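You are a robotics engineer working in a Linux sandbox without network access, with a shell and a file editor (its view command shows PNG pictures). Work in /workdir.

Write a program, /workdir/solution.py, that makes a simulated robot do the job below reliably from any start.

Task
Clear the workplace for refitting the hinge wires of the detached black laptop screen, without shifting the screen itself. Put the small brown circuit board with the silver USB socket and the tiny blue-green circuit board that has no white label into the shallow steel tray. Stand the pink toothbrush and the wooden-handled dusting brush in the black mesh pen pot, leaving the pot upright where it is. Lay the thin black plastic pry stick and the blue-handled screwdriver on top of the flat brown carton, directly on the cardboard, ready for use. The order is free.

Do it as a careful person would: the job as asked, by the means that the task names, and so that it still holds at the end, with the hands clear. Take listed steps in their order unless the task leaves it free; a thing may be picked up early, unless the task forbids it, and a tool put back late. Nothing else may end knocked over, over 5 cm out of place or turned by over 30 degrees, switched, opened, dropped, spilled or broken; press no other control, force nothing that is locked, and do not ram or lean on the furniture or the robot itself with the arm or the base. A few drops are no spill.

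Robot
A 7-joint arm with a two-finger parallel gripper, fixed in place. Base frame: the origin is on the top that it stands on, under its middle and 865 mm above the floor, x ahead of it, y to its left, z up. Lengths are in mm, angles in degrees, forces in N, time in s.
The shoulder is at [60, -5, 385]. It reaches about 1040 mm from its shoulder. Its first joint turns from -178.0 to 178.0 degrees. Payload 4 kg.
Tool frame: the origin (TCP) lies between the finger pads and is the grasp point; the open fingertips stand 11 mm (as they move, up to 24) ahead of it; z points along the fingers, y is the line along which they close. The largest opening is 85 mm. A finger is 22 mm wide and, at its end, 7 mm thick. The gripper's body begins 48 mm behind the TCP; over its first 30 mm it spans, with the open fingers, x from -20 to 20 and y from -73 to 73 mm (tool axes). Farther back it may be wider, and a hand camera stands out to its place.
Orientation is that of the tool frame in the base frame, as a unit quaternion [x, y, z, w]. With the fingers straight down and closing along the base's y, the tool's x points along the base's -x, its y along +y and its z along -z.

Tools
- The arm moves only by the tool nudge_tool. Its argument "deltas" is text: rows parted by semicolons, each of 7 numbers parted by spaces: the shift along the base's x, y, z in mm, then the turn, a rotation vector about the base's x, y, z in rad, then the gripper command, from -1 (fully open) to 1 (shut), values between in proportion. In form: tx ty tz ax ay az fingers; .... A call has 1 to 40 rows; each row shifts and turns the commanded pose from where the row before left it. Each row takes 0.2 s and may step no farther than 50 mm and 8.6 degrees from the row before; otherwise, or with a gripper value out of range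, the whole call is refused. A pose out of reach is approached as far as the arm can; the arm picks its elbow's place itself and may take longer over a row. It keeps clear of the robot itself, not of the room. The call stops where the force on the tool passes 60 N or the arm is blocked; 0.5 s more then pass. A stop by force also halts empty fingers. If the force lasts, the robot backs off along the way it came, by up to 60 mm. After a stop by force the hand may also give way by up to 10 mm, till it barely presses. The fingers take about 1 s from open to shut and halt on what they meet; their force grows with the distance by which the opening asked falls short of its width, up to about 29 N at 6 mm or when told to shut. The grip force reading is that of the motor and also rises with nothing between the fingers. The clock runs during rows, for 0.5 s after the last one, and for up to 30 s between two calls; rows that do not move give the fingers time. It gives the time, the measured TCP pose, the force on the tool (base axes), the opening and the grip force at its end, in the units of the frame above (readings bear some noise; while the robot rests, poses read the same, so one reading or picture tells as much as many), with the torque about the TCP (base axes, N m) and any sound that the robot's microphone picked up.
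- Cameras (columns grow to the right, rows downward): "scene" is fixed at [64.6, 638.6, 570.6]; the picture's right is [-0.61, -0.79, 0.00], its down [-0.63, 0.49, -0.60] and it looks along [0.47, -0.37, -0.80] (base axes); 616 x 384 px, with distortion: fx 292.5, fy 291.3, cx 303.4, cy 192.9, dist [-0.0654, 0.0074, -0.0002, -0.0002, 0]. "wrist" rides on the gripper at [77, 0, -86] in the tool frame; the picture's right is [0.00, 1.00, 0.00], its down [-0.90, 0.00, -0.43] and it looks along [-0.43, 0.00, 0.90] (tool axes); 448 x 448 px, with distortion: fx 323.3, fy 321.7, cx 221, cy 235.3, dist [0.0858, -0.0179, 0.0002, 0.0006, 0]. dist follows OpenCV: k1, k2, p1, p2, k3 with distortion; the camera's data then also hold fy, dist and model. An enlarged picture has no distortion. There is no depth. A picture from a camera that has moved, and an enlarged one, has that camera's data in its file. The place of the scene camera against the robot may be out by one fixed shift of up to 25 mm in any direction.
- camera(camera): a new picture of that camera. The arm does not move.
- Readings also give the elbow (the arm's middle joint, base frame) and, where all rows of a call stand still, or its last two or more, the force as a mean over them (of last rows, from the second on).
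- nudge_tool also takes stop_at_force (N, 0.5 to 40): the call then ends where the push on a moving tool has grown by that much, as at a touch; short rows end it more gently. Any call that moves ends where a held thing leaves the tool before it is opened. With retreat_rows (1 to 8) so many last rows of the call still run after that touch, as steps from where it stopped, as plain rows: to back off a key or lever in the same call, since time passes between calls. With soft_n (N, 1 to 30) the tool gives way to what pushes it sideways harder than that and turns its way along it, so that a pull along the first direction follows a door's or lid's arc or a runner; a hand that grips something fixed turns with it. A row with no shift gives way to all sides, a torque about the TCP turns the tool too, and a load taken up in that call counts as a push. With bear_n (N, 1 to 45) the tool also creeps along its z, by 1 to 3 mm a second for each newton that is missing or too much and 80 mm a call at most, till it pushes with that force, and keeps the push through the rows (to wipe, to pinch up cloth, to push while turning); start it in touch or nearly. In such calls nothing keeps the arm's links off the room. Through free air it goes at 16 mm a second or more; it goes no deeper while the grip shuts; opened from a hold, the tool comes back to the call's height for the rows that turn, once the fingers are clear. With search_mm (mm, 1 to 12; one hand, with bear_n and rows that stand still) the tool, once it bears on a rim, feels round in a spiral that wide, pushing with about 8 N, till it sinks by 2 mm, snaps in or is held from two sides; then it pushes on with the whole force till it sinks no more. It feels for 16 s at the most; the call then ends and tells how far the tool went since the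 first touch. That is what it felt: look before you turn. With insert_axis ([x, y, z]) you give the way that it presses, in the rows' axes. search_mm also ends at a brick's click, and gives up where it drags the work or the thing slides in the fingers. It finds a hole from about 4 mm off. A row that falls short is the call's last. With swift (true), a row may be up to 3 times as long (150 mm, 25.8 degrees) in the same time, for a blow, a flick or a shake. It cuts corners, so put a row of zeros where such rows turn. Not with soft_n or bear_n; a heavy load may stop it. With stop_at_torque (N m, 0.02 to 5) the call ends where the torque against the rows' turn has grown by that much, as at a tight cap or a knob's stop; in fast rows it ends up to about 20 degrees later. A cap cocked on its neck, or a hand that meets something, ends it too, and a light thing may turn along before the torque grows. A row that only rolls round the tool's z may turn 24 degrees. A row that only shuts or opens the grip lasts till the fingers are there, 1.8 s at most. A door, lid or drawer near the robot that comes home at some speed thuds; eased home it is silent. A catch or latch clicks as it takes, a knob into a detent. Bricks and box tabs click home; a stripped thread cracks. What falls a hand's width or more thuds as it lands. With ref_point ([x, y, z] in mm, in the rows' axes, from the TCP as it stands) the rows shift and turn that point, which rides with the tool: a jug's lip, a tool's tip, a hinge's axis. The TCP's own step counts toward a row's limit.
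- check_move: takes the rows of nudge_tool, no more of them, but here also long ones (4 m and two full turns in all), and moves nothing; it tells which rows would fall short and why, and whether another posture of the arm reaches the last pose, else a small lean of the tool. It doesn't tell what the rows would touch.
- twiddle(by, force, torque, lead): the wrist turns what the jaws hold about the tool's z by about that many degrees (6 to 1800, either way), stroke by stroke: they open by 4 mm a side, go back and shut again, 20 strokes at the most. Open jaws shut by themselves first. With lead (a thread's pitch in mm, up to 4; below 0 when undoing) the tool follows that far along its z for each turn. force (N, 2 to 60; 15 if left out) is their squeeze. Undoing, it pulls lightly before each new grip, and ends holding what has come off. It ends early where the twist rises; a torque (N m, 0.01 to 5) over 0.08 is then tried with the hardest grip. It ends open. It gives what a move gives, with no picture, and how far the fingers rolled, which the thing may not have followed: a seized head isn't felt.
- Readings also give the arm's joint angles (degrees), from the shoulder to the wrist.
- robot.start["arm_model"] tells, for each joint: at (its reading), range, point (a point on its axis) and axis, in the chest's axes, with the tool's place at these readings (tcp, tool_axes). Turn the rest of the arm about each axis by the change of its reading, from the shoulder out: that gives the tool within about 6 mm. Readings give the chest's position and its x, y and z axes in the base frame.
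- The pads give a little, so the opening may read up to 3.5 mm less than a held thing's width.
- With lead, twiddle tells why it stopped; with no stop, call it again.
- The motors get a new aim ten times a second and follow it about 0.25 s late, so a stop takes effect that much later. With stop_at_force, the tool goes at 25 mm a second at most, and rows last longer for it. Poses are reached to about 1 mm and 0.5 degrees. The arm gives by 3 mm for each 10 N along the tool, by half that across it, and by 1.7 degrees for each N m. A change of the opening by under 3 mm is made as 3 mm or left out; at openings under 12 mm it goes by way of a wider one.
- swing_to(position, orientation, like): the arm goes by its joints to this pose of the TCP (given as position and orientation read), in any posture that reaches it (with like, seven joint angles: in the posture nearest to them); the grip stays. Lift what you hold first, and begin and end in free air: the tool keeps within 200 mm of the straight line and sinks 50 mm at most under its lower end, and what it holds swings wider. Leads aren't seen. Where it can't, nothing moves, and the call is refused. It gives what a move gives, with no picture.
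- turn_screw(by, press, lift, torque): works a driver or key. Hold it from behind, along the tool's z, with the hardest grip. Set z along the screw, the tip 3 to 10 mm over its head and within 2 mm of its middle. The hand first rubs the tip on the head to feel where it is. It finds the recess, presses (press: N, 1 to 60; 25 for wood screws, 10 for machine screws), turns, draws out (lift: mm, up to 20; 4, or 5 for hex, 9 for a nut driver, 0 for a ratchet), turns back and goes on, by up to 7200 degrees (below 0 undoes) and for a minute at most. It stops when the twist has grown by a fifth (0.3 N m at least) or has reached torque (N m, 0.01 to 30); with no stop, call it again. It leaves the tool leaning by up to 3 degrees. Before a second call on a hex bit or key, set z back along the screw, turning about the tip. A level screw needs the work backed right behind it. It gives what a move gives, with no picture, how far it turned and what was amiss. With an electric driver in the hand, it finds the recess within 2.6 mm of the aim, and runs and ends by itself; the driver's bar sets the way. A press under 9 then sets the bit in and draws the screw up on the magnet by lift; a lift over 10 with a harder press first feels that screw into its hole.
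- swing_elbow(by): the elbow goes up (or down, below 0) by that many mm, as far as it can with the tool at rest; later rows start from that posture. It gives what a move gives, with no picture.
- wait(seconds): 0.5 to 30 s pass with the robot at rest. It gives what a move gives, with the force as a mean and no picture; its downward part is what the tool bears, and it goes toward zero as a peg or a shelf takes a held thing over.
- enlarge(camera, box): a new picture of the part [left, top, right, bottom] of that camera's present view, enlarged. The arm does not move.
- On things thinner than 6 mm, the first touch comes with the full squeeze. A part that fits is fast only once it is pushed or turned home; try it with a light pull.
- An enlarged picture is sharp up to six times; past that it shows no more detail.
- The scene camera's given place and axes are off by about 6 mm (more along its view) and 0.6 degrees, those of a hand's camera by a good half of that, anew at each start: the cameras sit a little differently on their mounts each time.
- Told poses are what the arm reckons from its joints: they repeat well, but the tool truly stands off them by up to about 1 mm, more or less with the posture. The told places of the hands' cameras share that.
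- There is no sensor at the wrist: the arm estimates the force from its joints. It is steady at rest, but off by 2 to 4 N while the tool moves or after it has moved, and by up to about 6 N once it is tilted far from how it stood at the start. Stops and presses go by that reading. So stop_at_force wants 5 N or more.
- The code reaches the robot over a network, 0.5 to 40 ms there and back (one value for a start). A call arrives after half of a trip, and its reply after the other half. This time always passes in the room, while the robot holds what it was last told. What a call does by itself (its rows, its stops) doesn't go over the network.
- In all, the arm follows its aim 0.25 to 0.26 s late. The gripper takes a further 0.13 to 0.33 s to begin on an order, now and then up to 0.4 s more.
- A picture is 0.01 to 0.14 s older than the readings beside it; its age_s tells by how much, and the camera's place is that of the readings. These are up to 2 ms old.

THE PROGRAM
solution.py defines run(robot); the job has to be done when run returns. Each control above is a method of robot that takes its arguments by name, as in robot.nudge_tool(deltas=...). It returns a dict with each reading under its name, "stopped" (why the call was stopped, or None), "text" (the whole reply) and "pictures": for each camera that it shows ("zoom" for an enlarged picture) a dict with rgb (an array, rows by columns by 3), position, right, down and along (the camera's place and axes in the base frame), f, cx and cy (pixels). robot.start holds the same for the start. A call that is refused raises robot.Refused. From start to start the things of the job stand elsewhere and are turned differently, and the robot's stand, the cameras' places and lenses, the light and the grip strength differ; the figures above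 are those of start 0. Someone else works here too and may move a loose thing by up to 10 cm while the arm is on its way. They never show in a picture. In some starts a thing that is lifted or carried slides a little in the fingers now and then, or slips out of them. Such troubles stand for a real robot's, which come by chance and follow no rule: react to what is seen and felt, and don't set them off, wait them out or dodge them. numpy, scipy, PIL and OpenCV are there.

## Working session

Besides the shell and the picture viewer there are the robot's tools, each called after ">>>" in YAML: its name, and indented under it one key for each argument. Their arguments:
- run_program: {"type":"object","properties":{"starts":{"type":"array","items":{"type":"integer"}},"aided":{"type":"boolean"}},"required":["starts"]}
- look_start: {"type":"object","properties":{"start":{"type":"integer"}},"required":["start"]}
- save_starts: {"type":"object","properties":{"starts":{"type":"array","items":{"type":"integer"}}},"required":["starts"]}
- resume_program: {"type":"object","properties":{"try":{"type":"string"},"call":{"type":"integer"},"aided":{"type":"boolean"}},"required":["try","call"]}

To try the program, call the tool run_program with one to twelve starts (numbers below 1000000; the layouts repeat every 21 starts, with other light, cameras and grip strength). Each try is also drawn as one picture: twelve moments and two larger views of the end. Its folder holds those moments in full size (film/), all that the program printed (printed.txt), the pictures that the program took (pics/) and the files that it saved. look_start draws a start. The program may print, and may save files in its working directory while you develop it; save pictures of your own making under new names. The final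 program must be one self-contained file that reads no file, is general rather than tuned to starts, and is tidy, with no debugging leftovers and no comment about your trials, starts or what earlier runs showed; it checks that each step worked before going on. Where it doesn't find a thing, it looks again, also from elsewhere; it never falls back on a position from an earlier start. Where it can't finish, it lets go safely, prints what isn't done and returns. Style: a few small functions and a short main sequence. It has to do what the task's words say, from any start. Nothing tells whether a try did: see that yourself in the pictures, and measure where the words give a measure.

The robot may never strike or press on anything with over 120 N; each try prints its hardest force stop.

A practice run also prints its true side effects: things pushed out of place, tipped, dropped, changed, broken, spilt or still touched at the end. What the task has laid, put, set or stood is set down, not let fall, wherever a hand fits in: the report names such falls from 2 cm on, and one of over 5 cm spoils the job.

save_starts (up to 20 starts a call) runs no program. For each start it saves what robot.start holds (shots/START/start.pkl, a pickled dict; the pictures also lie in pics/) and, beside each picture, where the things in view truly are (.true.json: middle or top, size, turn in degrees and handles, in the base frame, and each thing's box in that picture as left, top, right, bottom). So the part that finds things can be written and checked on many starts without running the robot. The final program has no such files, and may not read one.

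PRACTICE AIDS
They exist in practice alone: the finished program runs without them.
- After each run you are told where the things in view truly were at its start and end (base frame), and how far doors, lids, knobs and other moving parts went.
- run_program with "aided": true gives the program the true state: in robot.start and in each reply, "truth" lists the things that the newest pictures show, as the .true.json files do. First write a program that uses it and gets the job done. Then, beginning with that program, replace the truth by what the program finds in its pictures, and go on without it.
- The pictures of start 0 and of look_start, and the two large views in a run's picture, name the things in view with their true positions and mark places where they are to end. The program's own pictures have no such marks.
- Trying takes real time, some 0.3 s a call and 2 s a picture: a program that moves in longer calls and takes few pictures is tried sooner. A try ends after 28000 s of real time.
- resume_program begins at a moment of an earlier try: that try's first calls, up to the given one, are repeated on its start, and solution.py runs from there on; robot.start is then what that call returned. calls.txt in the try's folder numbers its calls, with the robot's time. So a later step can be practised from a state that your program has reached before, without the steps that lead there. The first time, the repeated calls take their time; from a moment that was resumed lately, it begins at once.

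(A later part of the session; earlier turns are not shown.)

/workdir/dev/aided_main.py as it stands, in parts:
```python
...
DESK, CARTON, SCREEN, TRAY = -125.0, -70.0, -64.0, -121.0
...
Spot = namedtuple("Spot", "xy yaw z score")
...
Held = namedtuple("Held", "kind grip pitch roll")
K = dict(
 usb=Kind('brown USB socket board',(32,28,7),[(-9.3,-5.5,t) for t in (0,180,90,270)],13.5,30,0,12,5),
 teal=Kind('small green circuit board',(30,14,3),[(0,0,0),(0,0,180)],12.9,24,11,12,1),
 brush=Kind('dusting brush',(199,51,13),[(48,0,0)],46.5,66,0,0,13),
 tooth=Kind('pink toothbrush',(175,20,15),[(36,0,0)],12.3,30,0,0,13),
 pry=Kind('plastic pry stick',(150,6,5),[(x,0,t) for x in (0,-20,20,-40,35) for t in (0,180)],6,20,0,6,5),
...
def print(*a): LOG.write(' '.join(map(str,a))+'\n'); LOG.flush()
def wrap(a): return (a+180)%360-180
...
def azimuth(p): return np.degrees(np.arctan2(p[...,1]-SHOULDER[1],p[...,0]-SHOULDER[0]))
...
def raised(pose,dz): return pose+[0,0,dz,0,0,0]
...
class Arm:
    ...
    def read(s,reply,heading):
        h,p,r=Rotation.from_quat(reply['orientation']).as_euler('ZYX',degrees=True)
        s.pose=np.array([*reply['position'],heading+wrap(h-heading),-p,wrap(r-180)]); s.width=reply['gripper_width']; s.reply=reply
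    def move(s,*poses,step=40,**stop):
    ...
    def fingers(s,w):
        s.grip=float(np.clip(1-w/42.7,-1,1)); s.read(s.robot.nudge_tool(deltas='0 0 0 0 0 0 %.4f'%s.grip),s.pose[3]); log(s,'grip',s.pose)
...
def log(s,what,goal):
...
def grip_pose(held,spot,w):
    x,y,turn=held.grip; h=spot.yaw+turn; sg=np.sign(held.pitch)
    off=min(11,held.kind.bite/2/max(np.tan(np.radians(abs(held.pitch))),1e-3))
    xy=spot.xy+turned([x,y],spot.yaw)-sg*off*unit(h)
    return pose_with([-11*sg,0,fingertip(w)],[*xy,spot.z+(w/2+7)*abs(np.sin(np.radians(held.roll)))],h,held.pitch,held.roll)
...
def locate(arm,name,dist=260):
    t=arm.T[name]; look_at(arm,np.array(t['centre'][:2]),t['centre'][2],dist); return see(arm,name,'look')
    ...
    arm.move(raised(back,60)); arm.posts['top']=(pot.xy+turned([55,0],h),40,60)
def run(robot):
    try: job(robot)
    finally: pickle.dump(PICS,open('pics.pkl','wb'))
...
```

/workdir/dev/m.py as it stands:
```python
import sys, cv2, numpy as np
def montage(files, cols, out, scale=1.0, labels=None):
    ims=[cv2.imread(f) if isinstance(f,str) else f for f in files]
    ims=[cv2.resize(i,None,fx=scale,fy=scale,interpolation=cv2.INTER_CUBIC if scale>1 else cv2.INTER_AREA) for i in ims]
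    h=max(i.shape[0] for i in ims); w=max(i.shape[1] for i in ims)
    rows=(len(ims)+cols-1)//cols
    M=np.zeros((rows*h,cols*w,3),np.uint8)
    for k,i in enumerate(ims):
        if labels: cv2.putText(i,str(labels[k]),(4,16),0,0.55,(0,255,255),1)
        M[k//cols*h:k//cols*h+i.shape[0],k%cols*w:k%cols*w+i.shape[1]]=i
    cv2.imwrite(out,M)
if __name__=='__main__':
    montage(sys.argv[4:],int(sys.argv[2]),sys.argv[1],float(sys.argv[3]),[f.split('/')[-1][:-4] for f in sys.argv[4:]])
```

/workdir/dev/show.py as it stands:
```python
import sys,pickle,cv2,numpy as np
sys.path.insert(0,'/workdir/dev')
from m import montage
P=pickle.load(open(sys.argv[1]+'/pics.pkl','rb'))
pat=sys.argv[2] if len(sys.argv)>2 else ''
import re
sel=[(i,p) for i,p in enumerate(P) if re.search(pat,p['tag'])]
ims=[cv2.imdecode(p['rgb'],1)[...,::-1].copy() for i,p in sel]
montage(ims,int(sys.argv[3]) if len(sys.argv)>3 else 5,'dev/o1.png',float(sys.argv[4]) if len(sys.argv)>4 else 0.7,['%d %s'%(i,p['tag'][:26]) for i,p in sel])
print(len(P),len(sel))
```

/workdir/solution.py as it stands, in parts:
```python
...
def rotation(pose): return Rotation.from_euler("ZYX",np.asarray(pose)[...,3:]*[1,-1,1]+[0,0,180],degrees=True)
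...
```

```bash
cd /workdir
grep -nE " (140.0|148.4|153.3) s" runs/014_start29/calls.txt; for s in 22 24 25; do grep -B3 "TROUBLE teal" runs/014_start$s/log.txt | cut -c1-120; done; grep -E " 6[4-9]\.[0-9] s" runs/014_start22/calls.txt runs/014_start24/calls.txt runs/014_start25/calls.txt | cut -c10-; python3 dev/show.py runs/014_start22 'green|trouble' 5 0.7; python3 - <<'E'
import pickle
for s in (22,24,25,26,28,29,30,31,32):
    P=pickle.load(open('/workdir/runs/014_start%d/pics.pkl'%s,'rb'))
    for p in P:
        if p['tag'].startswith('touch:small green'):
            t=[t for t in p['truth'] if t['name']=='small green circuit board'][0]
            print(s,p['pose'].round(2),t['centre'],t['yaw'],t['size'])
E
```

```text
121:121 140.0 s nudge_tool
122:122 140.0 s enlarge
128:128 148.4 s nudge_tool
130:130 153.3 s nudge_tool
131:131 153.3 s enlarge
move 64.9 [476, 472, -45, 25, 12, 0] e4.2 w 23.2 0.1 q [54, 71, 6, 75, 0, 22, -27] stopped in row 7: the force on the to
  touch -0.8
grip 67.2 [476, 472, -44, 25, 12, 0] e0.0 w 11.3 0.2 q [54, 71, 6, 75, 0, 22, -27] stopped in row 1: the held thing left
TROUBLE teal missed
move 67.9 [509, -7, -45, -10, -12, 0] e4.9 w 24.5 0.0 q [1, 67, 5, 89, -11, 35, 1] stopped in row 7: the force on the to
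  touch -0.1
grip 69.7 [508, -6, -44, -10, -12, 0] e0.0 w 11.5 17.9 q [1, 67, 5, 90, -11, 35, 1]  
TROUBLE teal missed
move 63.4 [563, 22, -44, 58, 12, 0] e5.1 w 23.8 0.0 q [-14, 67, -15, 98, 16, 11, 50] stopped in row 7: the force on the 
  touch 0.1
grip 65.5 [562, 22, -43, 58, 12, 0] e0.0 w 11.3 0.1 q [-14, 67, -15, 97, 16, 11, 50] stopped in row 1: the held thing le
TROUBLE teal missed
start22/calls.txt:58 64.9 s nudge_tool
start22/calls.txt:59 64.9 s enlarge
start22/calls.txt:60 67.2 s nudge_tool
start22/calls.txt:61 67.2 s enlarge
start22/calls.txt:62 68.3 s nudge_tool
start22/calls.txt:63 69.2 s nudge_tool
start24/calls.txt:54 65.1 s nudge_tool
start24/calls.txt:55 65.1 s enlarge
start24/calls.txt:56 65.8 s nudge_tool
start24/calls.txt:57 65.8 s enlarge
start24/calls.txt:58 67.9 s nudge_tool
start24/calls.txt:59 67.9 s enlarge
start24/calls.txt:60 69.7 s nudge_tool
start24/calls.txt:61 69.7 s enlarge
start25/calls.txt:60 65.5 s nudge_tool
start25/calls.txt:61 65.5 s enlarge
start25/calls.txt:62 66.7 s nudge_tool
start25/calls.txt:63 67.6 s nudge_tool
start25/calls.txt:64 69.1 s wait
start25/calls.txt:65 69.1 s enlarge
69 10
22 [ 4.760e+02  4.716e+02 -4.540e+01  2.498e+01  1.198e+01 -7.000e-02] [473.0, 469.0, -69.0] 25.0 [30.0, 14.0, 3.0]
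22 [ 4.781e+02  4.670e+02 -4.540e+01  2.614e+01  1.203e+01  4.000e-02] [475.0, 465.0, -69.0] 26.0 [30.0, 14.0, 3.0]
24 [ 5.089e+02 -6.600e+00 -4.470e+01 -9.910e+00 -1.176e+01  1.300e-01] [512.0, -7.0, -69.0] 170.0 [30.0, 14.0, 3.0]
24 [ 5.151e+02 -1.960e+01 -4.470e+01 -1.370e+00 -1.195e+01  9.000e-02] [519.0, -20.0, -69.0] 179.0 [30.0, 14.0, 3.0]
25 [ 5.626e+02  2.150e+01 -4.450e+01  5.783e+01  1.176e+01 -7.000e-02] [561.0, 19.0, -69.0] -122.0 [30.0, 14.0, 3.0]
25 [ 5.597e+02  2.450e+01 -4.440e+01  5.525e+01  1.202e+01 -7.000e-02] [557.0, 22.0, -69.0] -125.0 [30.0, 14.0, 3.0]
26 [ 7.389e+02  9.160e+01 -4.490e+01 -5.330e+01  1.211e+01  1.700e-01] [736.0, 95.0, -69.0] -53.0 [30.0, 14.0, 3.0]
28 [ 6.889e+02  3.900e+00 -4.470e+01 -4.093e+01  1.195e+01 -1.900e-01] [686.0, 5.0, -69.0] -41.0 [30.0, 14.0, 3.0]
29 [ 5.904e+02  4.870e+01 -4.450e+01  2.167e+01  1.193e+01  5.000e-02] [587.0, 47.0, -69.0] -158.0 [30.0, 14.0, 3.0]
30 [ 6.403e+02  1.040e+01 -4.460e+01 -8.014e+01  1.207e+01  1.000e-01] [639.0, 13.0, -69.0] 100.0 [30.0, 14.0, 3.0]
31 [ 3.244e+02  4.819e+02 -4.450e+01  4.782e+01  1.193e+01 -1.000e-02] [322.0, 479.0, -69.0] -132.0 [30.0, 14.0, 3.0]
32 [ 6.651e+02 -5.820e+01 -4.430e+01  3.987e+01  1.205e+01 -1.000e-01] [662.0, -60.0, -69.0] 40.0 [30.0, 14.0, 3.0]
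```

```bash
cd /workdir; cat > dev/data.py <<'E'
import glob,pickle,cv2,numpy as np
def load(d):
    P=pickle.load(open(d+'/pics.pkl','rb'))
    for i,p in enumerate(P):
        p['rgb']=cv2.imdecode(p['rgb'],1); p['i']=i
        for k in ('position','right','down','along'): p[k]=np.array(p[k],float)
        p['T']={t['name']:t for t in (p['truth'] or [])}
    return P
def runs(pat='01[2-9]_start*'): return sorted(d[:-9] for d in glob.glob('/workdir/runs/%s/pics.pkl'%pat))
def proj(p,X):
    d=np.asarray(X,float)-p['position']; z=d@p['along']
    return np.stack([p['cx']+p['f']*(d@p['right'])/z,p['cy']+p['f']*(d@p['down'])/z],-1)
def rect(p,c,yaw,z,hx,hy,res):
    u,v=np.meshgrid(np.arange(-hx,hx,res)+res/2,-(np.arange(-hy,hy,res)+res/2)); a=np.radians(yaw)
    X=np.stack([c[0]+u*np.cos(a)-v*np.sin(a),c[1]+u*np.sin(a)+v*np.cos(a),np.full_like(u,z)],-1)
    m=proj(p,X).astype('f4'); return cv2.remap(p['rgb'],m[...,0],m[...,1],cv2.INTER_CUBIC)
E
cat > dev/crops.py <<'E'
import sys; sys.path.insert(0,'/workdir/dev')
from data import *; from m import montage
import re
name,tags,hx,hy,res,cols=sys.argv[1],sys.argv[2],*map(float,sys.argv[3:6]),int(sys.argv[6])
ims=[];lab=[]
for d in runs(sys.argv[7] if len(sys.argv)>7 else '01[2-9]_start*'):
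    for p in load(d):
        t=[t for n,t in p['T'].items() if name in n]
        if t and re.search(tags,p['tag']):
            t=t[0]; q=proj(p,t['centre'])
            if p['tag']=='survey' and not(20<q[0]<428 and 10<q[1]<300): continue
            ims.append(rect(p,t['centre'],t['yaw'],t['centre'][2]+1,hx,hy,res)[...,::-1].copy()); lab.append(d.split('start')[1]+' '+p['tag'][:5])
montage(ims,cols,'/workdir/dev/o1.png',1,lab); print(len(ims))
E
python3 dev/crops.py 'small green' '(look|hover|low|touch):small green' 24 16 0.2 8
```

```text
68
```

View /workdir/dev/o1.png

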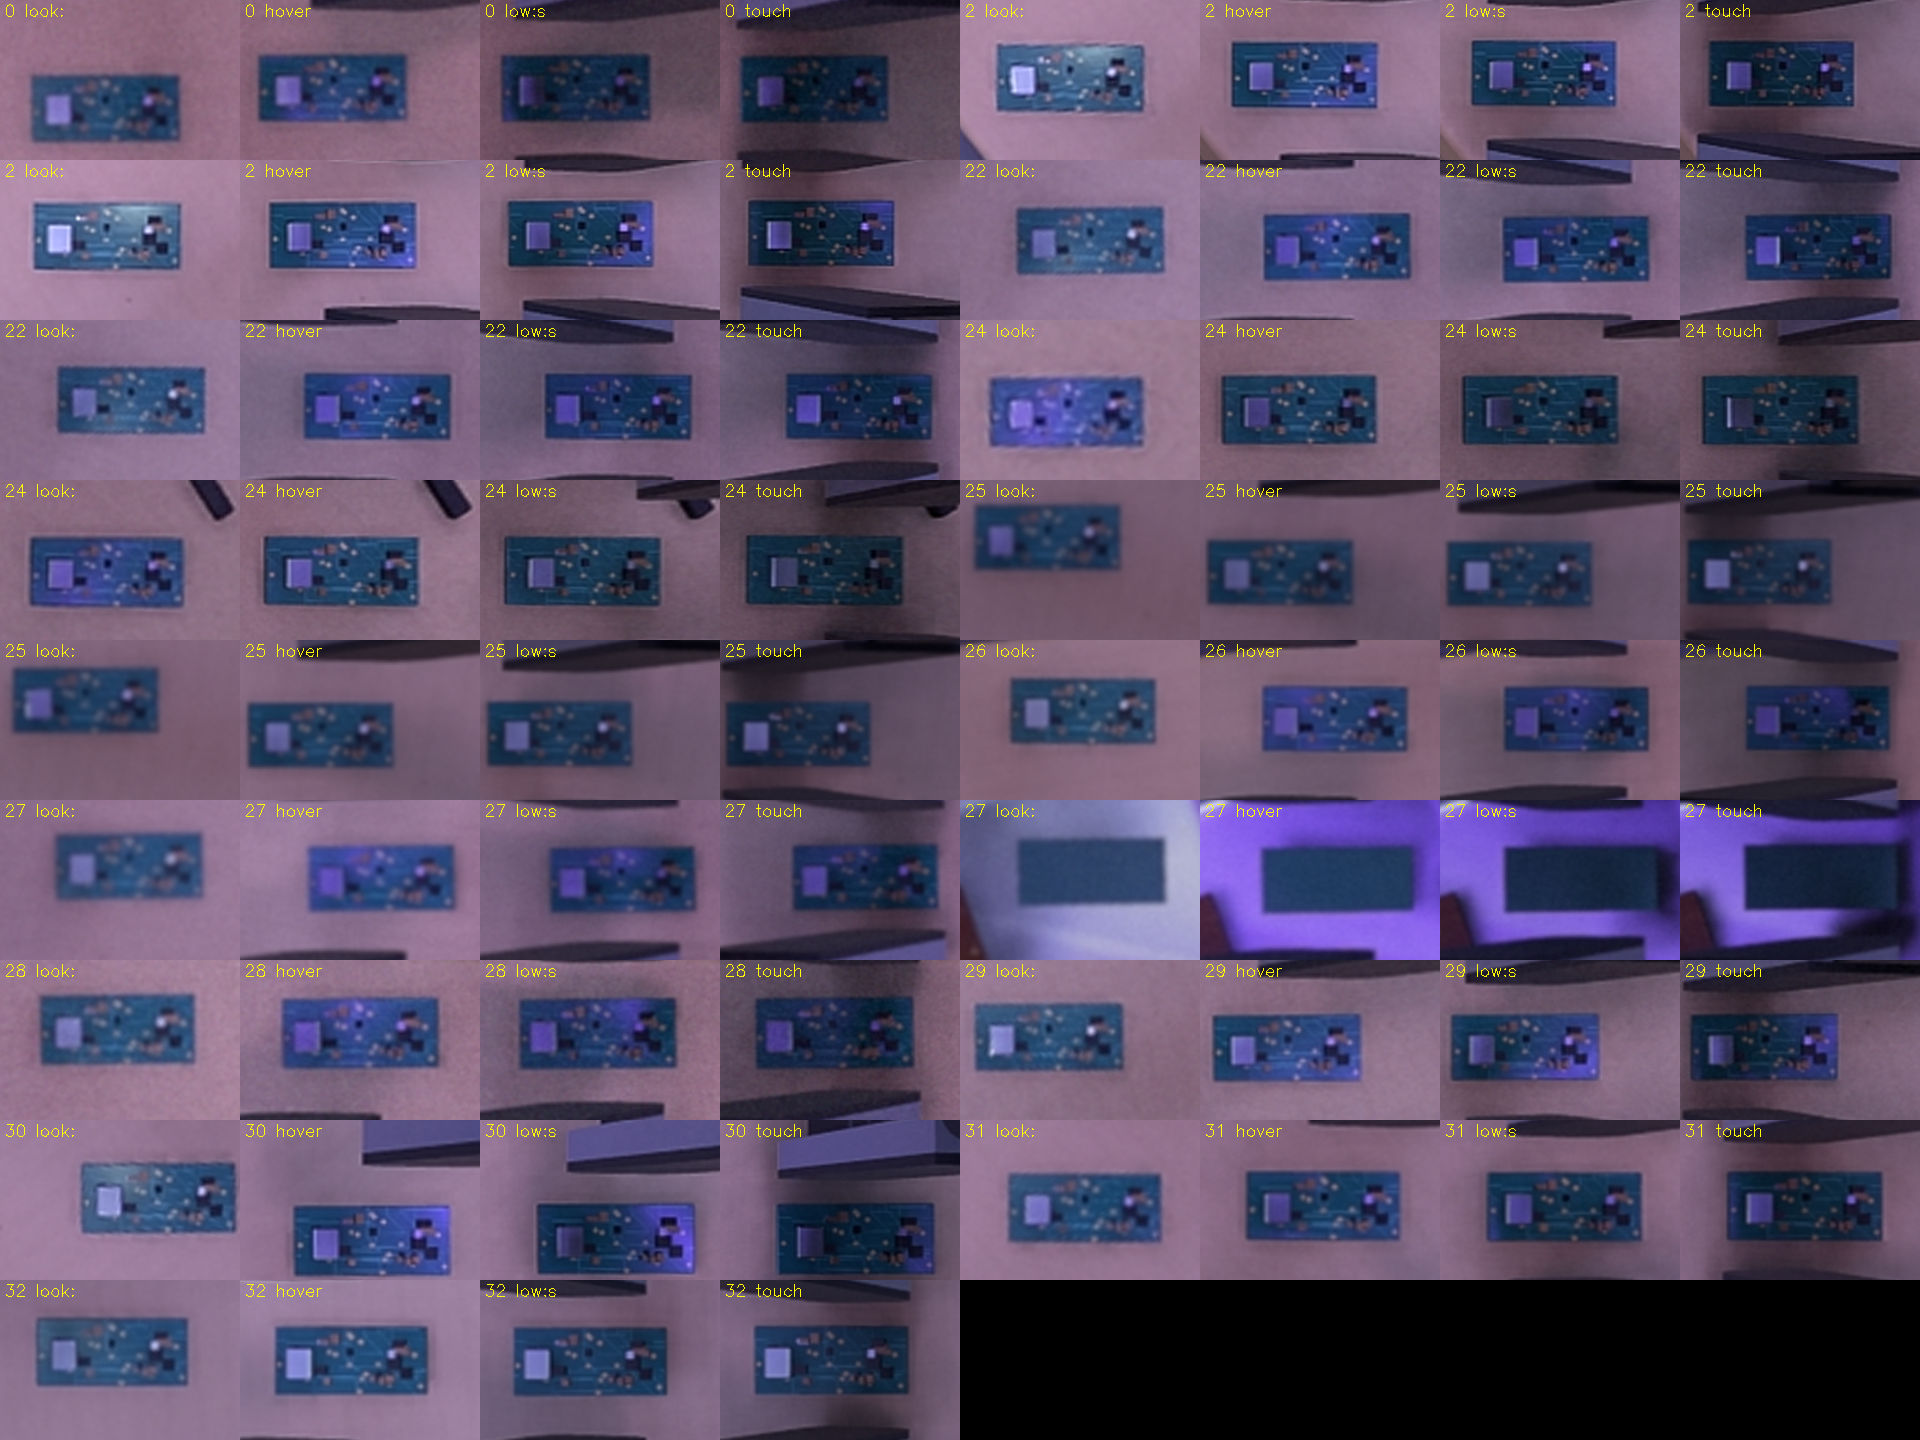

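```bash
cd /workdir; python3 - <<'E'
s=open('dev/aided_main.py').read()
head=s[:s.index('def run(robot):')]
open('dev/head.py','w').write(head)
E
cat > dev/exp.py <<'E'
def slow(arm,w0,w1,n):
    g=np.linspace(1-w0/42.7,1-w1/42.7,n); arm.grip=g[-1]
    arm.read(arm.robot.nudge_tool(deltas=';'.join('0 0 0 0 0 0 %.4f'%v for v in list(g)+[g[-1]]*3)),arm.pose[3]); log(arm,'grip',arm.pose)
def run(robot):
    arm=Arm(robot); arm.T={t['name']:t for t in robot.start['truth']}; rng=np.random.default_rng(1); N=K['teal'].name
    arm.move(raised(arm.pose,max(0,300-arm.pose[2])))
    t=arm.T['flat carton']; arm.carton=Spot(np.array(t['centre'][:2]),t['yaw'],CARTON,1)
    arm.posts['can']=(np.array(arm.T['foam cleaner can']['centre'][:2]),30,175)
    t=arm.T[N]; home=Spot(np.array(t['centre'][:2]),t['yaw'],CARTON,1); locate(arm,N,200)
    V=dict(A=(0,12,24,[11],1),B=(0,12,24,[15.2,11.5],1),C=(90,12,40,[27],1),C2=(90,12,40,[31.5,27],1),D=(0,0,20,[0],0),E=(0,20,24,[11],1),F=(90,20,40,[26],1))
    for rep in range(5):
      for key,(turn,pitch,op,ws,_) in V.items():
        t=arm.T[N]
        if key=='D' and t['tilt']>20: continue
        spot=Spot(np.array(t['centre'][:2])+rng.uniform(-1.2,1.2,2),t['yaw']+rng.uniform(-2,2),CARTON,1)
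        kind=K['teal']._replace(width=5.5 if key=='D' else 29 if turn else 12.9,squeeze=ws[-1],bite=1 if not turn else 0.4)
        turn=min((turn,turn+180),key=lambda v:abs(wrap(spot.yaw+v-azimuth(spot.xy))))
        held=Held(kind,(-9.5 if key=='D' else 0,0,turn),pitch,0); pose=grip_pose(held,spot,op)
        arm.fingers(op); arm.move(raised(arm.pose,max(0,pose[2]+14-arm.pose[2])),raised(pose,14)); arm.move(raised(pose,8)); arm.move(raised(pose,-5),step=3,stop_at_force=5)
        if key=='D': arm.move(raised(arm.pose,1.5))
        for w in ws: arm.fingers(w)
        w1,f1=arm.width,arm.reply['finger_force']
        arm.move(raised(pose,15),step=5); arm.move(pose+[60,0,20,0,0,0],pose+[0,0,20,0,0,0],step=40); t=arm.T[N]; ok=t['centre'][2]>-60
        print('RESULT',key,ok,w1,f1,arm.width,t['tilt'])
        if ok:
            h=home._replace(yaw=spot.yaw); pose=grip_pose(held,h,op); arm.move(raised(pose,12)); arm.move(raised(pose,-3),step=3,stop_at_force=5); arm.move(raised(arm.pose,.7))
        arm.fingers(op); arm.move(raised(arm.pose,14))
        if arm.T[N]['centre'][2]<-75: return
E
cat dev/head.py dev/exp.py > solution.py
```

```text
(no output)
```

>>> run_program:
  starts: [22,25,24]
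  aided: true

```text
start 22: the program ran to its end; ended at 516 s after 417 calls; force stops 0; side effects: none; picture: runs/015_start22/film.png
truly, at the start (base frame, mm): brown USB socket board middle [648.0, 368.0, -61.0], turned -126.0 degrees; screw tray top [235.0, 594.0, -121.0], turned 153.0 degrees; small green circuit board middle [473.0, 469.0, -69.0], turned 25.0 degrees; steel screw tray middle [235.0, 594.0, -118.0], turned 153.0 degrees; pink toothbrush middle [430.0, 323.0, -63.0], turned 89.0 degrees; pen pot middle [313.0, 797.0, -75.0], turned 0.0 degrees; dusting brush middle [477.0, 262.0, -64.0], turned 82.0 degrees; plastic pry stick middle [439.0, 599.0, -123.0], turned 95.0 degrees; flat carton middle [508.0, 348.0, -98.0], turned 0.0 degrees; small cross screwdriver middle [396.0, 622.0, -119.0], turned 94.0 degrees; foam can cap middle [307.0, 276.0, 157.0], turned 84.0 degrees; foam cleaner can middle [307.0, 276.0, 40.0], turned 84.0 degrees; steel bracket middle [307.0, 360.0, -69.0], turned 65.0 degrees
truly, at the end (base frame, mm): screw tray top [235.0, 594.0, -121.0], turned 153.0 degrees; small green circuit board middle [474.0, 470.0, -69.0], turned 34.0 degrees; steel screw tray middle [235.0, 594.0, -118.0], turned 153.0 degrees; pink toothbrush middle [431.0, 322.0, -63.0], turned 88.0 degrees; pen pot middle [313.0, 797.0, -75.0], turned 0.0 degrees; dusting brush middle [476.0, 260.0, -64.0], turned 82.0 degrees; plastic pry stick middle [439.0, 599.0, -123.0], turned 95.0 degrees; flat carton middle [509.0, 349.0, -98.0], turned 0.0 degrees; small cross screwdriver middle [396.0, 622.0, -119.0], turned 94.0 degrees; curved tweezers middle [493.0, 398.0, -69.0], turned -32.0 degrees; curved tweezers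 leg middle [492.0, 398.0, -66.0], turned to -0.0 degrees (shut 0.0, open 3.0); straight tweezers middle [475.0, 602.0, -124.0], turned 86.0 degrees; straight tweezers leg middle [474.0, 598.0, -121.0], turned to -0.0 degrees (shut 0.0, open 3.0); small star screwdriver middle [367.0, 627.0, -119.0], turned 88.0 degrees; steel bracket middle [307.0, 360.0, -69.0], turned 65.0 degrees; detached screen housing middle [652.0, 305.0, -66.0], turned 0.0 degrees
truly, parts that move: curved tweezers leg turns from 0 (shut) to 3 (open) degrees: -0 at the start, -0 to -0 on the way, -0 at the end; straight tweezers leg turns from 0 (shut) to 3 (open) degrees: -0 at the start, -0 to -0 on the way, -0 at the end

start 25: the program ran to its end; ended at 470 s after 378 calls; force stops 0; side effects: none; picture: runs/015_start25/film.png
truly, at the start (base frame, mm): brown USB socket board middle [631.0, -260.0, -61.0], turned -95.0 degrees; screw tray top [619.0, 222.0, -121.0], turned -157.0 degrees; small green circuit board middle [561.0, 19.0, -69.0], turned -122.0 degrees; steel screw tray middle [619.0, 222.0, -118.0], turned -157.0 degrees; pink toothbrush middle [532.0, -76.0, -63.0], turned 44.0 degrees; pen pot middle [785.0, 342.0, -75.0], turned -45.0 degrees; dusting brush middle [522.0, -152.0, -64.0], turned 37.0 degrees; plastic pry stick middle [745.0, 139.0, -123.0], turned 46.0 degrees; flat carton middle [606.0, -113.0, -98.0], turned -45.0 degrees; small cross screwdriver middle [720.0, 161.0, -119.0], turned 49.0 degrees; foam can cap middle [412.0, -22.0, 157.0], turned 39.0 degrees; foam cleaner can middle [412.0, -22.0, 40.0], turned 39.0 degrees; steel bracket middle [471.0, 38.0, -69.0], turned 20.0 degrees; wireless card middle [657.0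, 347.0, -124.0], turned -39.0 degrees
truly, at the end (base frame, mm): screw tray top [619.0, 222.0, -121.0], turned -157.0 degrees; small green circuit board middle [556.0, 6.0, -69.0], turned -161.0 degrees; steel screw tray middle [619.0, 222.0, -118.0], turned -157.0 degrees; pink toothbrush middle [533.0, -77.0, -63.0], turned 43.0 degrees; pen pot middle [785.0, 342.0, -75.0], turned -45.0 degrees; dusting brush middle [521.0, -153.0, -64.0], turned 37.0 degrees; plastic pry stick middle [745.0, 139.0, -123.0], turned 46.0 degrees; flat carton middle [606.0, -113.0, -98.0], turned -45.0 degrees; small cross screwdriver middle [720.0, 161.0, -119.0], turned 49.0 degrees; rubber bumper middle [499.0, -35.0, -69.0], turned -58.0 degrees; curved tweezers middle [630.0, -67.0, -69.0], turned -77.0 degrees; steel bracket middle [471.0, 37.0, -69.0], turned 20.0 degrees; curved tweezers leg middle [629.0, -66.0, -66.0], turned to -0.0 degrees (shut 0.0, open 3.0); foam cleaner can middle [413.0, -22.0, 40.0], turned 39.0 degrees; foam can cap middle [412.0, -22.0, 157.0], turned 39.0 degrees; straight tweezers middle [762.0, 91.0, -124.0], turned 41.0 degrees
truly, parts that move: curved tweezers leg turns from 0 (shut) to 3 (open) degrees: -0 at the start, -0 to -0 on the way, -0 at the end

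start 24: the program ran to its end; ended at 508 s after 420 calls; force stops 0; side effects: foam can tipped; foam can on the floor; foam can/cap on the floor; foam can was pushed out of place; foam can was dropped, not set down; picture: runs/015_start24/film.png
truly, at the start (base frame, mm): brown USB socket board middle [660.0, -325.0, -61.0], turned -67.0 degrees; screw tray top [488.0, 249.0, -121.0], turned -80.0 degrees; small green circuit board middle [512.0, -7.0, -69.0], turned 170.0 degrees; steel screw tray middle [488.0, 249.0, -118.0], turned -80.0 degrees; pink toothbrush middle [532.0, -76.0, -63.0], turned 44.0 degrees; pen pot middle [785.0, 342.0, -75.0], turned -45.0 degrees; dusting brush middle [522.0, -152.0, -64.0], turned 37.0 degrees; plastic pry stick middle [745.0, 139.0, -123.0], turned 46.0 degrees; flat carton middle [606.0, -113.0, -98.0], turned -45.0 degrees; small cross screwdriver middle [617.0, 193.0, -119.0], turned 78.0 degrees; foam can cap middle [412.0, -22.0, 157.0], turned 39.0 degrees; foam cleaner can middle [412.0, -22.0, 40.0], turned 39.0 degrees; steel bracket middle [471.0, 38.0, -69.0], turned 20.0 degrees; wireless card middle [657.0, 347.0, -124.0], turned -39.0 degrees; spare memory module middle [700.0, 318.0, -124.0], turned -45.0 degrees
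truly, at the end (base frame, mm): screw tray top [488.0, 249.0, -121.0], turned -80.0 degrees; small green circuit board middle [512.0, -7.0, -69.0], turned 176.0 degrees; steel screw tray middle [488.0, 249.0, -118.0], turned -80.0 degrees; pink toothbrush middle [533.0, -77.0, -63.0], turned 43.0 degrees; pen pot middle [785.0, 342.0, -75.0], turned -45.0 degrees; dusting brush middle [521.0, -153.0, -64.0], turned 37.0 degrees; plastic pry stick middle [745.0, 139.0, -123.0], turned 46.0 degrees; flat carton middle [606.0, -113.0, -98.0], turned -45.0 degrees; small cross screwdriver middle [617.0, 193.0, -119.0], turned 78.0 degrees; rubber bumper middle [499.0, -35.0, -69.0], turned -58.0 degrees; steel bracket middle [471.0, 37.0, -69.0], turned 20.0 degrees; curved tweezers middle [630.0, -67.0, -69.0], turned -77.0 degrees; curved tweezers leg middle [629.0, -66.0, -66.0], turned to -0.0 degrees (shut 0.0, open 3.0); small star screwdriver middle [703.0, 184.0, -119.0], turned 43.0 degrees; straight tweezers middle [762.0, 91.0, -124.0], turned 41.0 degrees; straight tweezers leg middle [758.0, 88.0, -121.0], turned to -0.0 degrees (shut 0.0, open 3.0)
truly, parts that move: curved tweezers leg turns from 0 (shut) to 3 (open) degrees: -0 at the start, -0 to -0 on the way, -0 at the end; straight tweezers leg turns from 0 (shut) to 3 (open) degrees: -0 at the start, -0 to -0 on the way, -0 at the end
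```

```bash
cd /workdir; for k in A B C C2 D E F; do echo "$k: $(cat runs/015_*/log.txt | grep "RESULT $k " | awk '{printf "%s(%s,%s,t%s) ", ($3=="True"?"+":"-"),$4,$5,$7}')"; done
```

```text
A: +(12.9,4.2,t0) -(12.4,16.2,t0) -(2.8,2.1,t0) +(12.9,4.1,t1) +(12.9,4.2,t0) +(12.5,3.8,t1) +(12.8,4.3,t1) +(12.8,4.6,t0) +(12.5,3.3,t0) +(12.8,3.9,t0) +(12.1,4.3,t2) -(11.3,0.0,t0) -(12.5,15.0,t0) +(12.5,6.2,t0) +(12.5,5.4,t1) 
B: +(12.4,4.9,t1) +(12.9,2.8,t0) +(12.9,3.2,t0) +(12.9,2.6,t1) +(12.9,5.7,t0) +(12.8,4.1,t0) +(12.5,3.1,t1) +(12.8,2.9,t0) +(12.8,4.0,t1) +(12.8,2.8,t0) -(21.1,0.1,t0) -(7.4,26.7,t0) -(2.7,4.4,t0) -(10.5,0.2,t0) +(12.5,6.9,t0) 
C: +(29.2,4.7,t0) +(29.2,5.9,t1) +(29.2,6.5,t1) +(28.8,5.6,t0) +(29.2,4.6,t0) +(29.2,5.6,t0) +(29.2,6.2,t1) +(29.2,4.8,t0) +(29.2,4.8,t0) +(29.2,7.7,t1) +(28.9,7.8,t0) +(28.9,6.5,t1) +(28.9,9.3,t1) +(28.9,9.5,t0) +(29.2,7.6,t1) 
C2: +(29.2,5.8,t1) +(28.8,6.6,t0) +(29.2,5.7,t1) +(29.2,6.2,t0) +(29.2,5.2,t0) +(29.2,6.9,t0) +(29.2,6.7,t0) -(29.2,6.6,t0) +(29.2,7.0,t0) +(28.8,7.0,t0) -(26.9,1.0,t0) +(28.9,8.7,t0) +(29.2,6.0,t1) +(26.9,4.1,t2) -(26.9,0.2,t0) 
D: -(0.0,21.8,t0) -(0.0,22.2,t0) -(0.0,22.5,t0) -(0.0,22.2,t0) -(0.0,21.8,t0) -(0.0,28.9,t0) -(0.0,29.4,t0) -(0.0,28.3,t0) -(0.0,29.0,t0) -(0.0,28.9,t0) -(0.0,33.9,t0) -(0.0,33.6,t0) -(0.0,33.6,t0) -(0.0,34.2,t0) -(0.0,33.4,t0) 
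E: +(12.9,3.6,t1) +(12.4,3.6,t0) +(12.9,3.5,t0) +(12.9,4.0,t0) +(12.4,3.4,t2) +(12.5,3.7,t2) +(12.5,2.6,t0) +(12.8,5.5,t0) +(12.8,4.5,t0) +(12.8,5.0,t0) -(9.0,21.9,t0) -(10.5,6.1,t0) -(11.7,0.2,t0) -(20.3,0.0,t0) -(10.9,0.1,t0) 
F: +(29.2,8.8,t1) +(29.2,8.8,t0) +(28.8,8.0,t1) +(29.2,8.5,t0) +(29.2,8.7,t0) +(29.2,7.9,t0) +(29.2,10.4,t0) +(28.8,7.0,t0) +(29.2,7.4,t1) +(28.8,7.3,t1) +(26.1,5.3,t2) +(28.5,11.5,t0) +(28.9,12.8,t0) -(27.7,11.3,t0) -(28.9,0.0,t0) 
```

```bash
cd /workdir
cat > dev/exp.py <<'E'
def run(robot):
    arm=Arm(robot); arm.T={t['name']:t for t in robot.start['truth']}; arm.grip=1; arm.read(robot.start,24)
    def show(w,r): arm.read(r,24); log(arm,w,arm.pose); print('    elbow',r['elbow'],r['text'][:120].replace('\n','|'))
    show('start',robot.start)
    show('elbow',robot.swing_elbow(by=200))
    show('elbow',robot.swing_elbow(by=200))
    p=np.array([756,328,143,25,26,0.])
    show('swing',robot.swing_to(position=list(p[:3]),orientation=list(rotation(p).as_quat()),like=[25,60,0,60,0,35,0]))
    p=np.array([782,341,121,25,80,0.])
    show('swing',robot.swing_to(position=list(p[:3]),orientation=list(rotation(p).as_quat()),like=[25,70,0,90,0,-50,0]))
    arm.move(np.array([756,328,143,25,26,0.]))
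    arm.move(np.array([782,341,121,25,80,0.]))
    arm.move(np.array([756,328,143,45,26,0.]))
    show('elbow',robot.swing_elbow(by=200))
E
cat dev/head.py dev/exp.py > solution.py
```

```text
(no output)
```

>>> resume_program:
  try: "014_start29"
  call: 121
  aided: true

```text
start 29: the program ran to its end; ended at 164 s after 8 calls; force stops 0; side effects: toothbrush is still touched; picture: runs/016_start29/film.png
truly, at the start (base frame, mm): brown USB socket board middle [681.0, -286.0, -61.0], turned -25.0 degrees; screw tray top [479.0, 248.0, -121.0], turned 161.0 degrees; small green circuit board middle [587.0, 47.0, -69.0], turned -158.0 degrees; steel screw tray middle [479.0, 248.0, -118.0], turned 161.0 degrees; pink toothbrush middle [532.0, -76.0, -63.0], turned 44.0 degrees; pen pot middle [785.0, 342.0, -75.0], turned -45.0 degrees; dusting brush middle [522.0, -152.0, -64.0], turned 37.0 degrees; plastic pry stick middle [745.0, 139.0, -123.0], turned 46.0 degrees; flat carton middle [606.0, -113.0, -98.0], turned -45.0 degrees; small cross screwdriver middle [720.0, 161.0, -119.0], turned 49.0 degrees; foam can cap middle [412.0, -22.0, 157.0], turned 39.0 degrees; foam cleaner can middle [412.0, -22.0, 40.0], turned 39.0 degrees; rubber bumper middle [499.0, -35.0, -69.0], turned -58.0 degrees; curved tweezers leg middle [628.0, -66.0, -66.0], turned to -0.0 degrees (shut 0.0, open 3.0); curved tweezers middle [629.0, -67.0, -69.0], turned -75.0 degrees; screen panel middle [677.0, -245.0, -66.0], turned -45.0 degrees
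truly, at the end (base frame, mm): brown USB socket board middle [499.0, 241.0, -118.0], turned 71.0 degrees; screw tray top [480.0, 247.0, -121.0], turned 161.0 degrees; small green circuit board middle [459.0, 254.0, -119.0], turned -109.0 degrees; steel screw tray middle [480.0, 247.0, -118.0], turned 161.0 degrees; pink toothbrush middle [739.0, 312.0, 112.0], turned 44.0 degrees; pen pot middle [785.0, 342.0, -75.0], turned -45.0 degrees; dusting brush middle [806.0, 349.0, -36.0], turned 22.0 degrees; plastic pry stick middle [745.0, 139.0, -123.0], turned 46.0 degrees; flat carton middle [606.0, -113.0, -98.0], turned -45.0 degrees; small cross screwdriver middle [720.0, 161.0, -119.0], turned 49.0 degrees; spare solid state drive middle [742.0, 290.0, -124.0], turned -42.0 degrees; spare memory module middle [700.0, 318.0, -124.0], turned -45.0 degrees; insulating tape middle [855.0, 276.0, -115.0], turned -45.0 degrees; wireless card middle [657.0, 347.0, -124.0], turned -39.0 degrees; small star screwdriver middle [703.0, 184.0, -119.0], turned 43.0 degrees; magnifying glass middle [898.0, 488.0, -116.0], turned -37.0 degrees
truly, parts that move: curved tweezers leg turns from 0 (shut) to 3 (open) degrees: -0 at the start, -0 to -0 on the way, -0 at the end; near hinge arm turns from 0 (shut) to 120 (open) degrees: 0 at the start, 0 to 0 on the way, 0 at the end
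```

```bash
cd /workdir; cut -c1-170 runs/016_*/log.txt; grep -l MOVED runs/0*/printed.txt
```

```text
start 140.0 [781, 341, 121, 24, 80, 1] e0.0 w 13.3 22.9 q [-4, 94, -52, 86, 14, -58, 51]  
    elbow [478.1, -42.1, 360.0] t: 140.0|position: [781.4, 341.1, 120.7]|orientation: [0.746, 0.168, 0.628, -0.144]|contact_force: [-4.2, 1.6, -0.4]|mom
elbow 142.6 [781, 341, 120, 25, 80, 1] e0.0 w 13.3 22.8 q [22, 77, -4, 87, 1, -65, 3]  
    elbow [441.9, 151.0, 474.9] t: 142.6|position: [781.4, 341.1, 120.1]|orientation: [0.745, 0.169, 0.629, -0.144]|contact_force: [-4.7, 2.4, 2.0]|mome
elbow 143.4 [782, 341, 120, 24, 80, 1] e0.0 w 13.3 22.2 q [22, 77, -4, 87, 2, -65, 3]  
    elbow [442.8, 149.8, 473.9] t: 143.4|position: [781.5, 340.8, 119.8]|orientation: [0.746, 0.168, 0.628, -0.144]|contact_force: [-4.3, 2.1, 1.1]|mome
swing 148.9 [756, 328, 144, 25, 26, 0] e0.0 w 13.3 22.6 q [25, 60, 1, 61, -1, 31, 1]   MOVED pink toothbrush [791.0, 346.0, 82.0]->[735.0, 318.0, 113.0] yaw 20.0->24.0 ti
    elbow [394.0, 154.0, 588.9] t: 148.9|position: [756.5, 328.1, 143.8]|orientation: [0.951, 0.212, 0.22, -0.049]|contact_force: [-0.3, 0.0, -1.1]|mome
swing 154.4 [782, 340, 121, 25, 80, 0] e0.0 w 13.3 23.1 q [31, 77, 9, 87, -2, -64, -8]   MOVED pink toothbrush [735.0, 318.0, 113.0]->[792.0, 345.0, 83.0] yaw 24.0->21.0 
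    elbow [413.1, 209.1, 476.9] t: 154.4|position: [782.1, 340.5, 120.8]|orientation: [0.75, 0.166, 0.626, -0.138]|contact_force: [-2.2, 3.3, 0.5]|momen
move 156.7 [757, 328, 143, 25, 26, 0] e0.8 w 13.3 23.0 q [22, 61, -6, 61, 9, 31, -6]   MOVED pink toothbrush [792.0, 345.0, 83.0]->[735.0, 318.0, 112.0] yaw 21.0->24.0 ti
move 159.1 [781, 341, 121, 26, 80, -1] e1.1 w 13.3 23.1 q [32, 77, 11, 87, -3, -64, -10]   MOVED pink toothbrush [735.0, 318.0, 112.0]->[791.0, 346.0, 83.0] yaw 24.0->21.
move 162.0 [756, 328, 143, 45, 26, 1] e0.5 w 13.3 22.8 q [5, 69, -43, 56, 42, 41, 2]   MOVED pink toothbrush [791.0, 346.0, 83.0]->[739.0, 312.0, 112.0] yaw 21.0->44.0 ti
elbow 164.2 [756, 328, 144, 45, 26, 0] e0.0 w 13.3 22.4 q [13, 63, -17, 57, 6, 36, 21]  
    elbow [426.9, 85.0, 571.8] t: 164.2|position: [756.5, 328.1, 143.7]|orientation: [0.9, 0.372, 0.207, -0.089]|contact_force: [-0.4, 0.7, 0.9]|moment
runs/012_start0/printed.txt
runs/012_start2/printed.txt
```

```bash
cd /workdir
cat > dev/cal.py <<'E'
import sys; sys.path.insert(0,'/workdir/dev')
from data import *; from m import montage
from scipy.spatial.transform import Rotation
def rotation(pose): return Rotation.from_euler("ZYX",np.asarray(pose)[...,3:]*[1,-1,1]+[0,0,180],degrees=True)
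ims=[]
for d in runs():
    P=load(d); a,b=[p for p in P if p['tag'].startswith('calib')]
    tip=b['pose'][:3]+rotation(b['pose']).apply([11,0,24]); q=proj(b,tip)
    A,B=[np.log(cv2.GaussianBlur(p['rgb'].astype('f4'),(0,0),1)+10) for p in (a,b)]
    D=A-B; D=np.abs(D-np.median(D[:200],axis=(0,1))).sum(2)
    print(d[-8:],q.round(1),round(b['f'],1),b['cx'],b['cy'],rotation(b['pose']).inv().apply(b['position']-b['pose'][:3]).round(1),rotation(b['pose']).inv().apply(b['along']).round(3),b['width'])
    im=np.hstack([b['rgb'][200:330,160:290,::-1],cv2.cvtColor((np.clip(D,0,1.5)*170).astype('u1')[200:330,160:290],cv2.COLOR_GRAY2BGR)]).copy()
    cv2.circle(im,(int(q[0]-160),int(q[1]-200)),2,(0,255,0),-1); ims.append(im)
montage(ims,4,'/workdir/dev/o1.png',1.5)
E
python3 dev/cal.py
```

```text
2_start0 [222.2 268.5] 333.1 221.3 234.6 [ 77.2  -0.5 -85.5] [-0.428  0.001  0.904] 0.0
2_start2 [222.4 264.7] 333.1 221.3 234.6 [ 75.9  -0.2 -85.8] [-0.429 -0.002  0.903] 0.0
_start22 [221.1 268. ] 333.1 221.3 234.6 [ 77.3   0.1 -85.3] [-0.431 -0.001  0.903] 0.0
_start24 [222.3 266.4] 333.1 221.3 234.6 [ 76.8  -0.5 -85.6] [-0.431  0.     0.903] 0.0
_start25 [220.1 271.6] 333.1 221.3 234.6 [ 78.6   0.5 -84.7] [-0.431 -0.     0.902] 0.0
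_start26 [221.8 264.6] 333.1 221.3 234.6 [ 76.1  -0.4 -85.5] [-0.432  0.001  0.902] 0.0
_start27 [219.9 265.6] 333.1 221.3 234.6 [ 76.6   0.4 -85.7] [-0.431  0.001  0.902] 0.0
_start28 [221.7 268.4] 333.1 221.3 234.6 [ 77.2  -0.1 -85.3] [-0.429 -0.     0.903] 0.0
_start29 [222.1 272.4] 333.1 221.3 234.6 [ 78.6  -0.3 -84.4] [-0.43   0.     0.903] 0.0
_start30 [221.9 267.9] 333.1 221.3 234.6 [ 77.1  -0.3 -85.7] [-0.428  0.001  0.904] 0.0
_start31 [221.1 264.6] 333.1 221.3 234.6 [ 76.1   0.3 -85.7] [-0.431 -0.001  0.902] 0.0
_start32 [221.3 264.6] 333.1 221.3 234.6 [ 76.   -0.1 -85.9] [-0.43   0.001  0.903] 0.0
```

View /workdir/dev/o1.png

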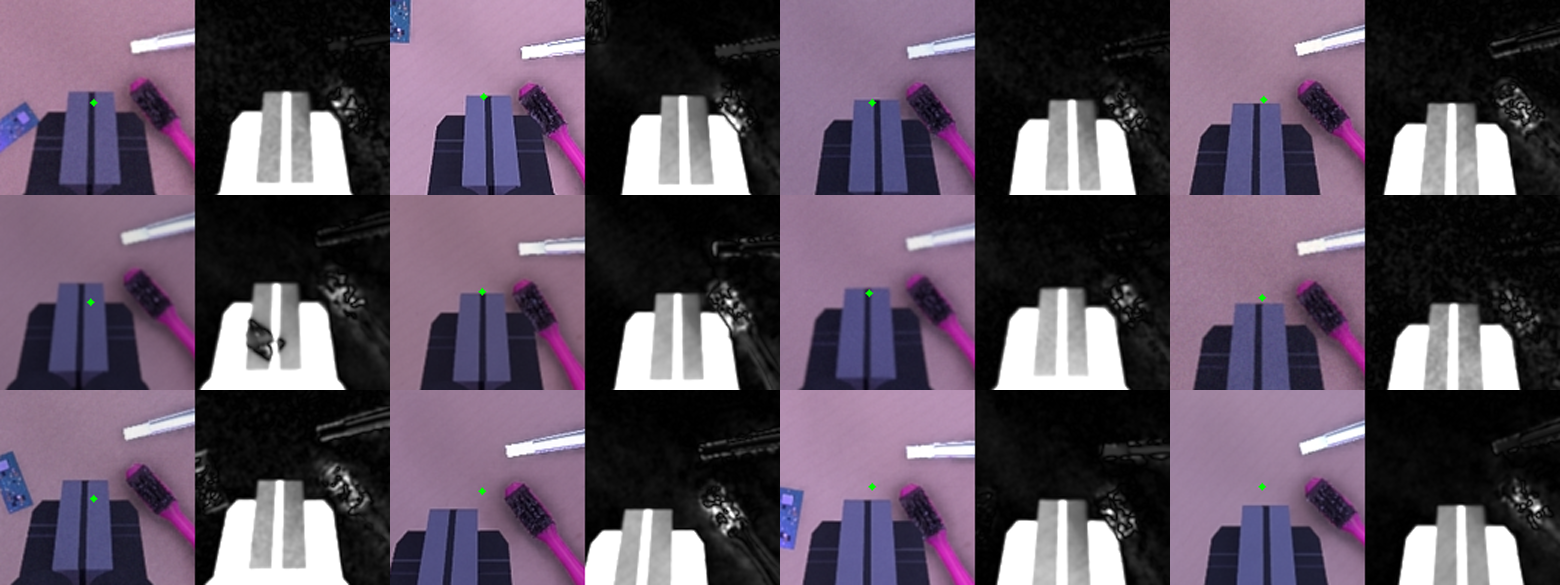

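```bash
cd /workdir; cat >> dev/data.py <<'E'
from scipy.spatial.transform import Rotation
def rotation(pose): return Rotation.from_euler("ZYX",np.asarray(pose)[...,3:]*[1,-1,1]+[0,0,180],degrees=True)
def calib(a,b,TIP=(11,0,24)):
    tip=b['pose'][:3]+rotation(b['pose']).apply(TIP); q=proj(b,tip)
    A,B=[np.log(cv2.GaussianBlur(p['rgb'].astype('f4'),(0,0),1)+10) for p in (a,b)]
    D=A-B; D=np.minimum(np.abs(D-np.median(D[:200],axis=(0,1))).sum(2),0.8)
    T=np.zeros((21,49),'f4'); T[11:,9:40]=1; T[10,9:40]=.5
    S=cv2.matchTemplate(D[200:330,150:300],T,cv2.TM_CCOEFF_NORMED); _,s,_,(c,r)=cv2.minMaxLoc(S)
    o=np.array([150+c+24,200+r+10])
    return (q-o)/b['f']*((tip-b['position'])@b['along']),s
_load=load
def load(d):
    P=_load(d); c=[p for p in P if p['tag'].startswith('calib')]
    if c:
        off,s=calib(*c[:2]); P[0]['cal']=(off,s)
        for p in P: p['raw']=p['position']; p['position']=p['position']+off[0]*p['right']+off[1]*p['down']
    return P
E
python3 - <<'E'
import sys; sys.path.insert(0,'/workdir/dev')
from data import *
for d in runs(): o,s=load(d)[0]['cal']; print(d[-7:],o.round(1),round(s,2),end=' | ')
E
python3 dev/crops.py 'USB' '(look|hover|touch|held):brown USB|survey|look:steel' 28 26 0.33 12 '014_start2[24578]'
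```

```text
_start0 [0.8 2.9] 0.97 | _start2 [-1.   0.7] 0.94 | start22 [-1.1  0.8] 0.94 | start24 [ 2.  -0.6] 0.97 | start25 [2.7 5.2] 0.96 | start26 [ 0.3 -0.1] 0.94 | start27 [1.1 1.4] 0.96 | start28 [ 1.4 -1.4] 0.96 | start29 [2.3 4.7] 0.97 | start30 [ 8.  -4.3] 0.97 | start31 [ 1.6 -3.2] 0.96 | start32 [-0.6 -4.4] 0.97 | 54
```

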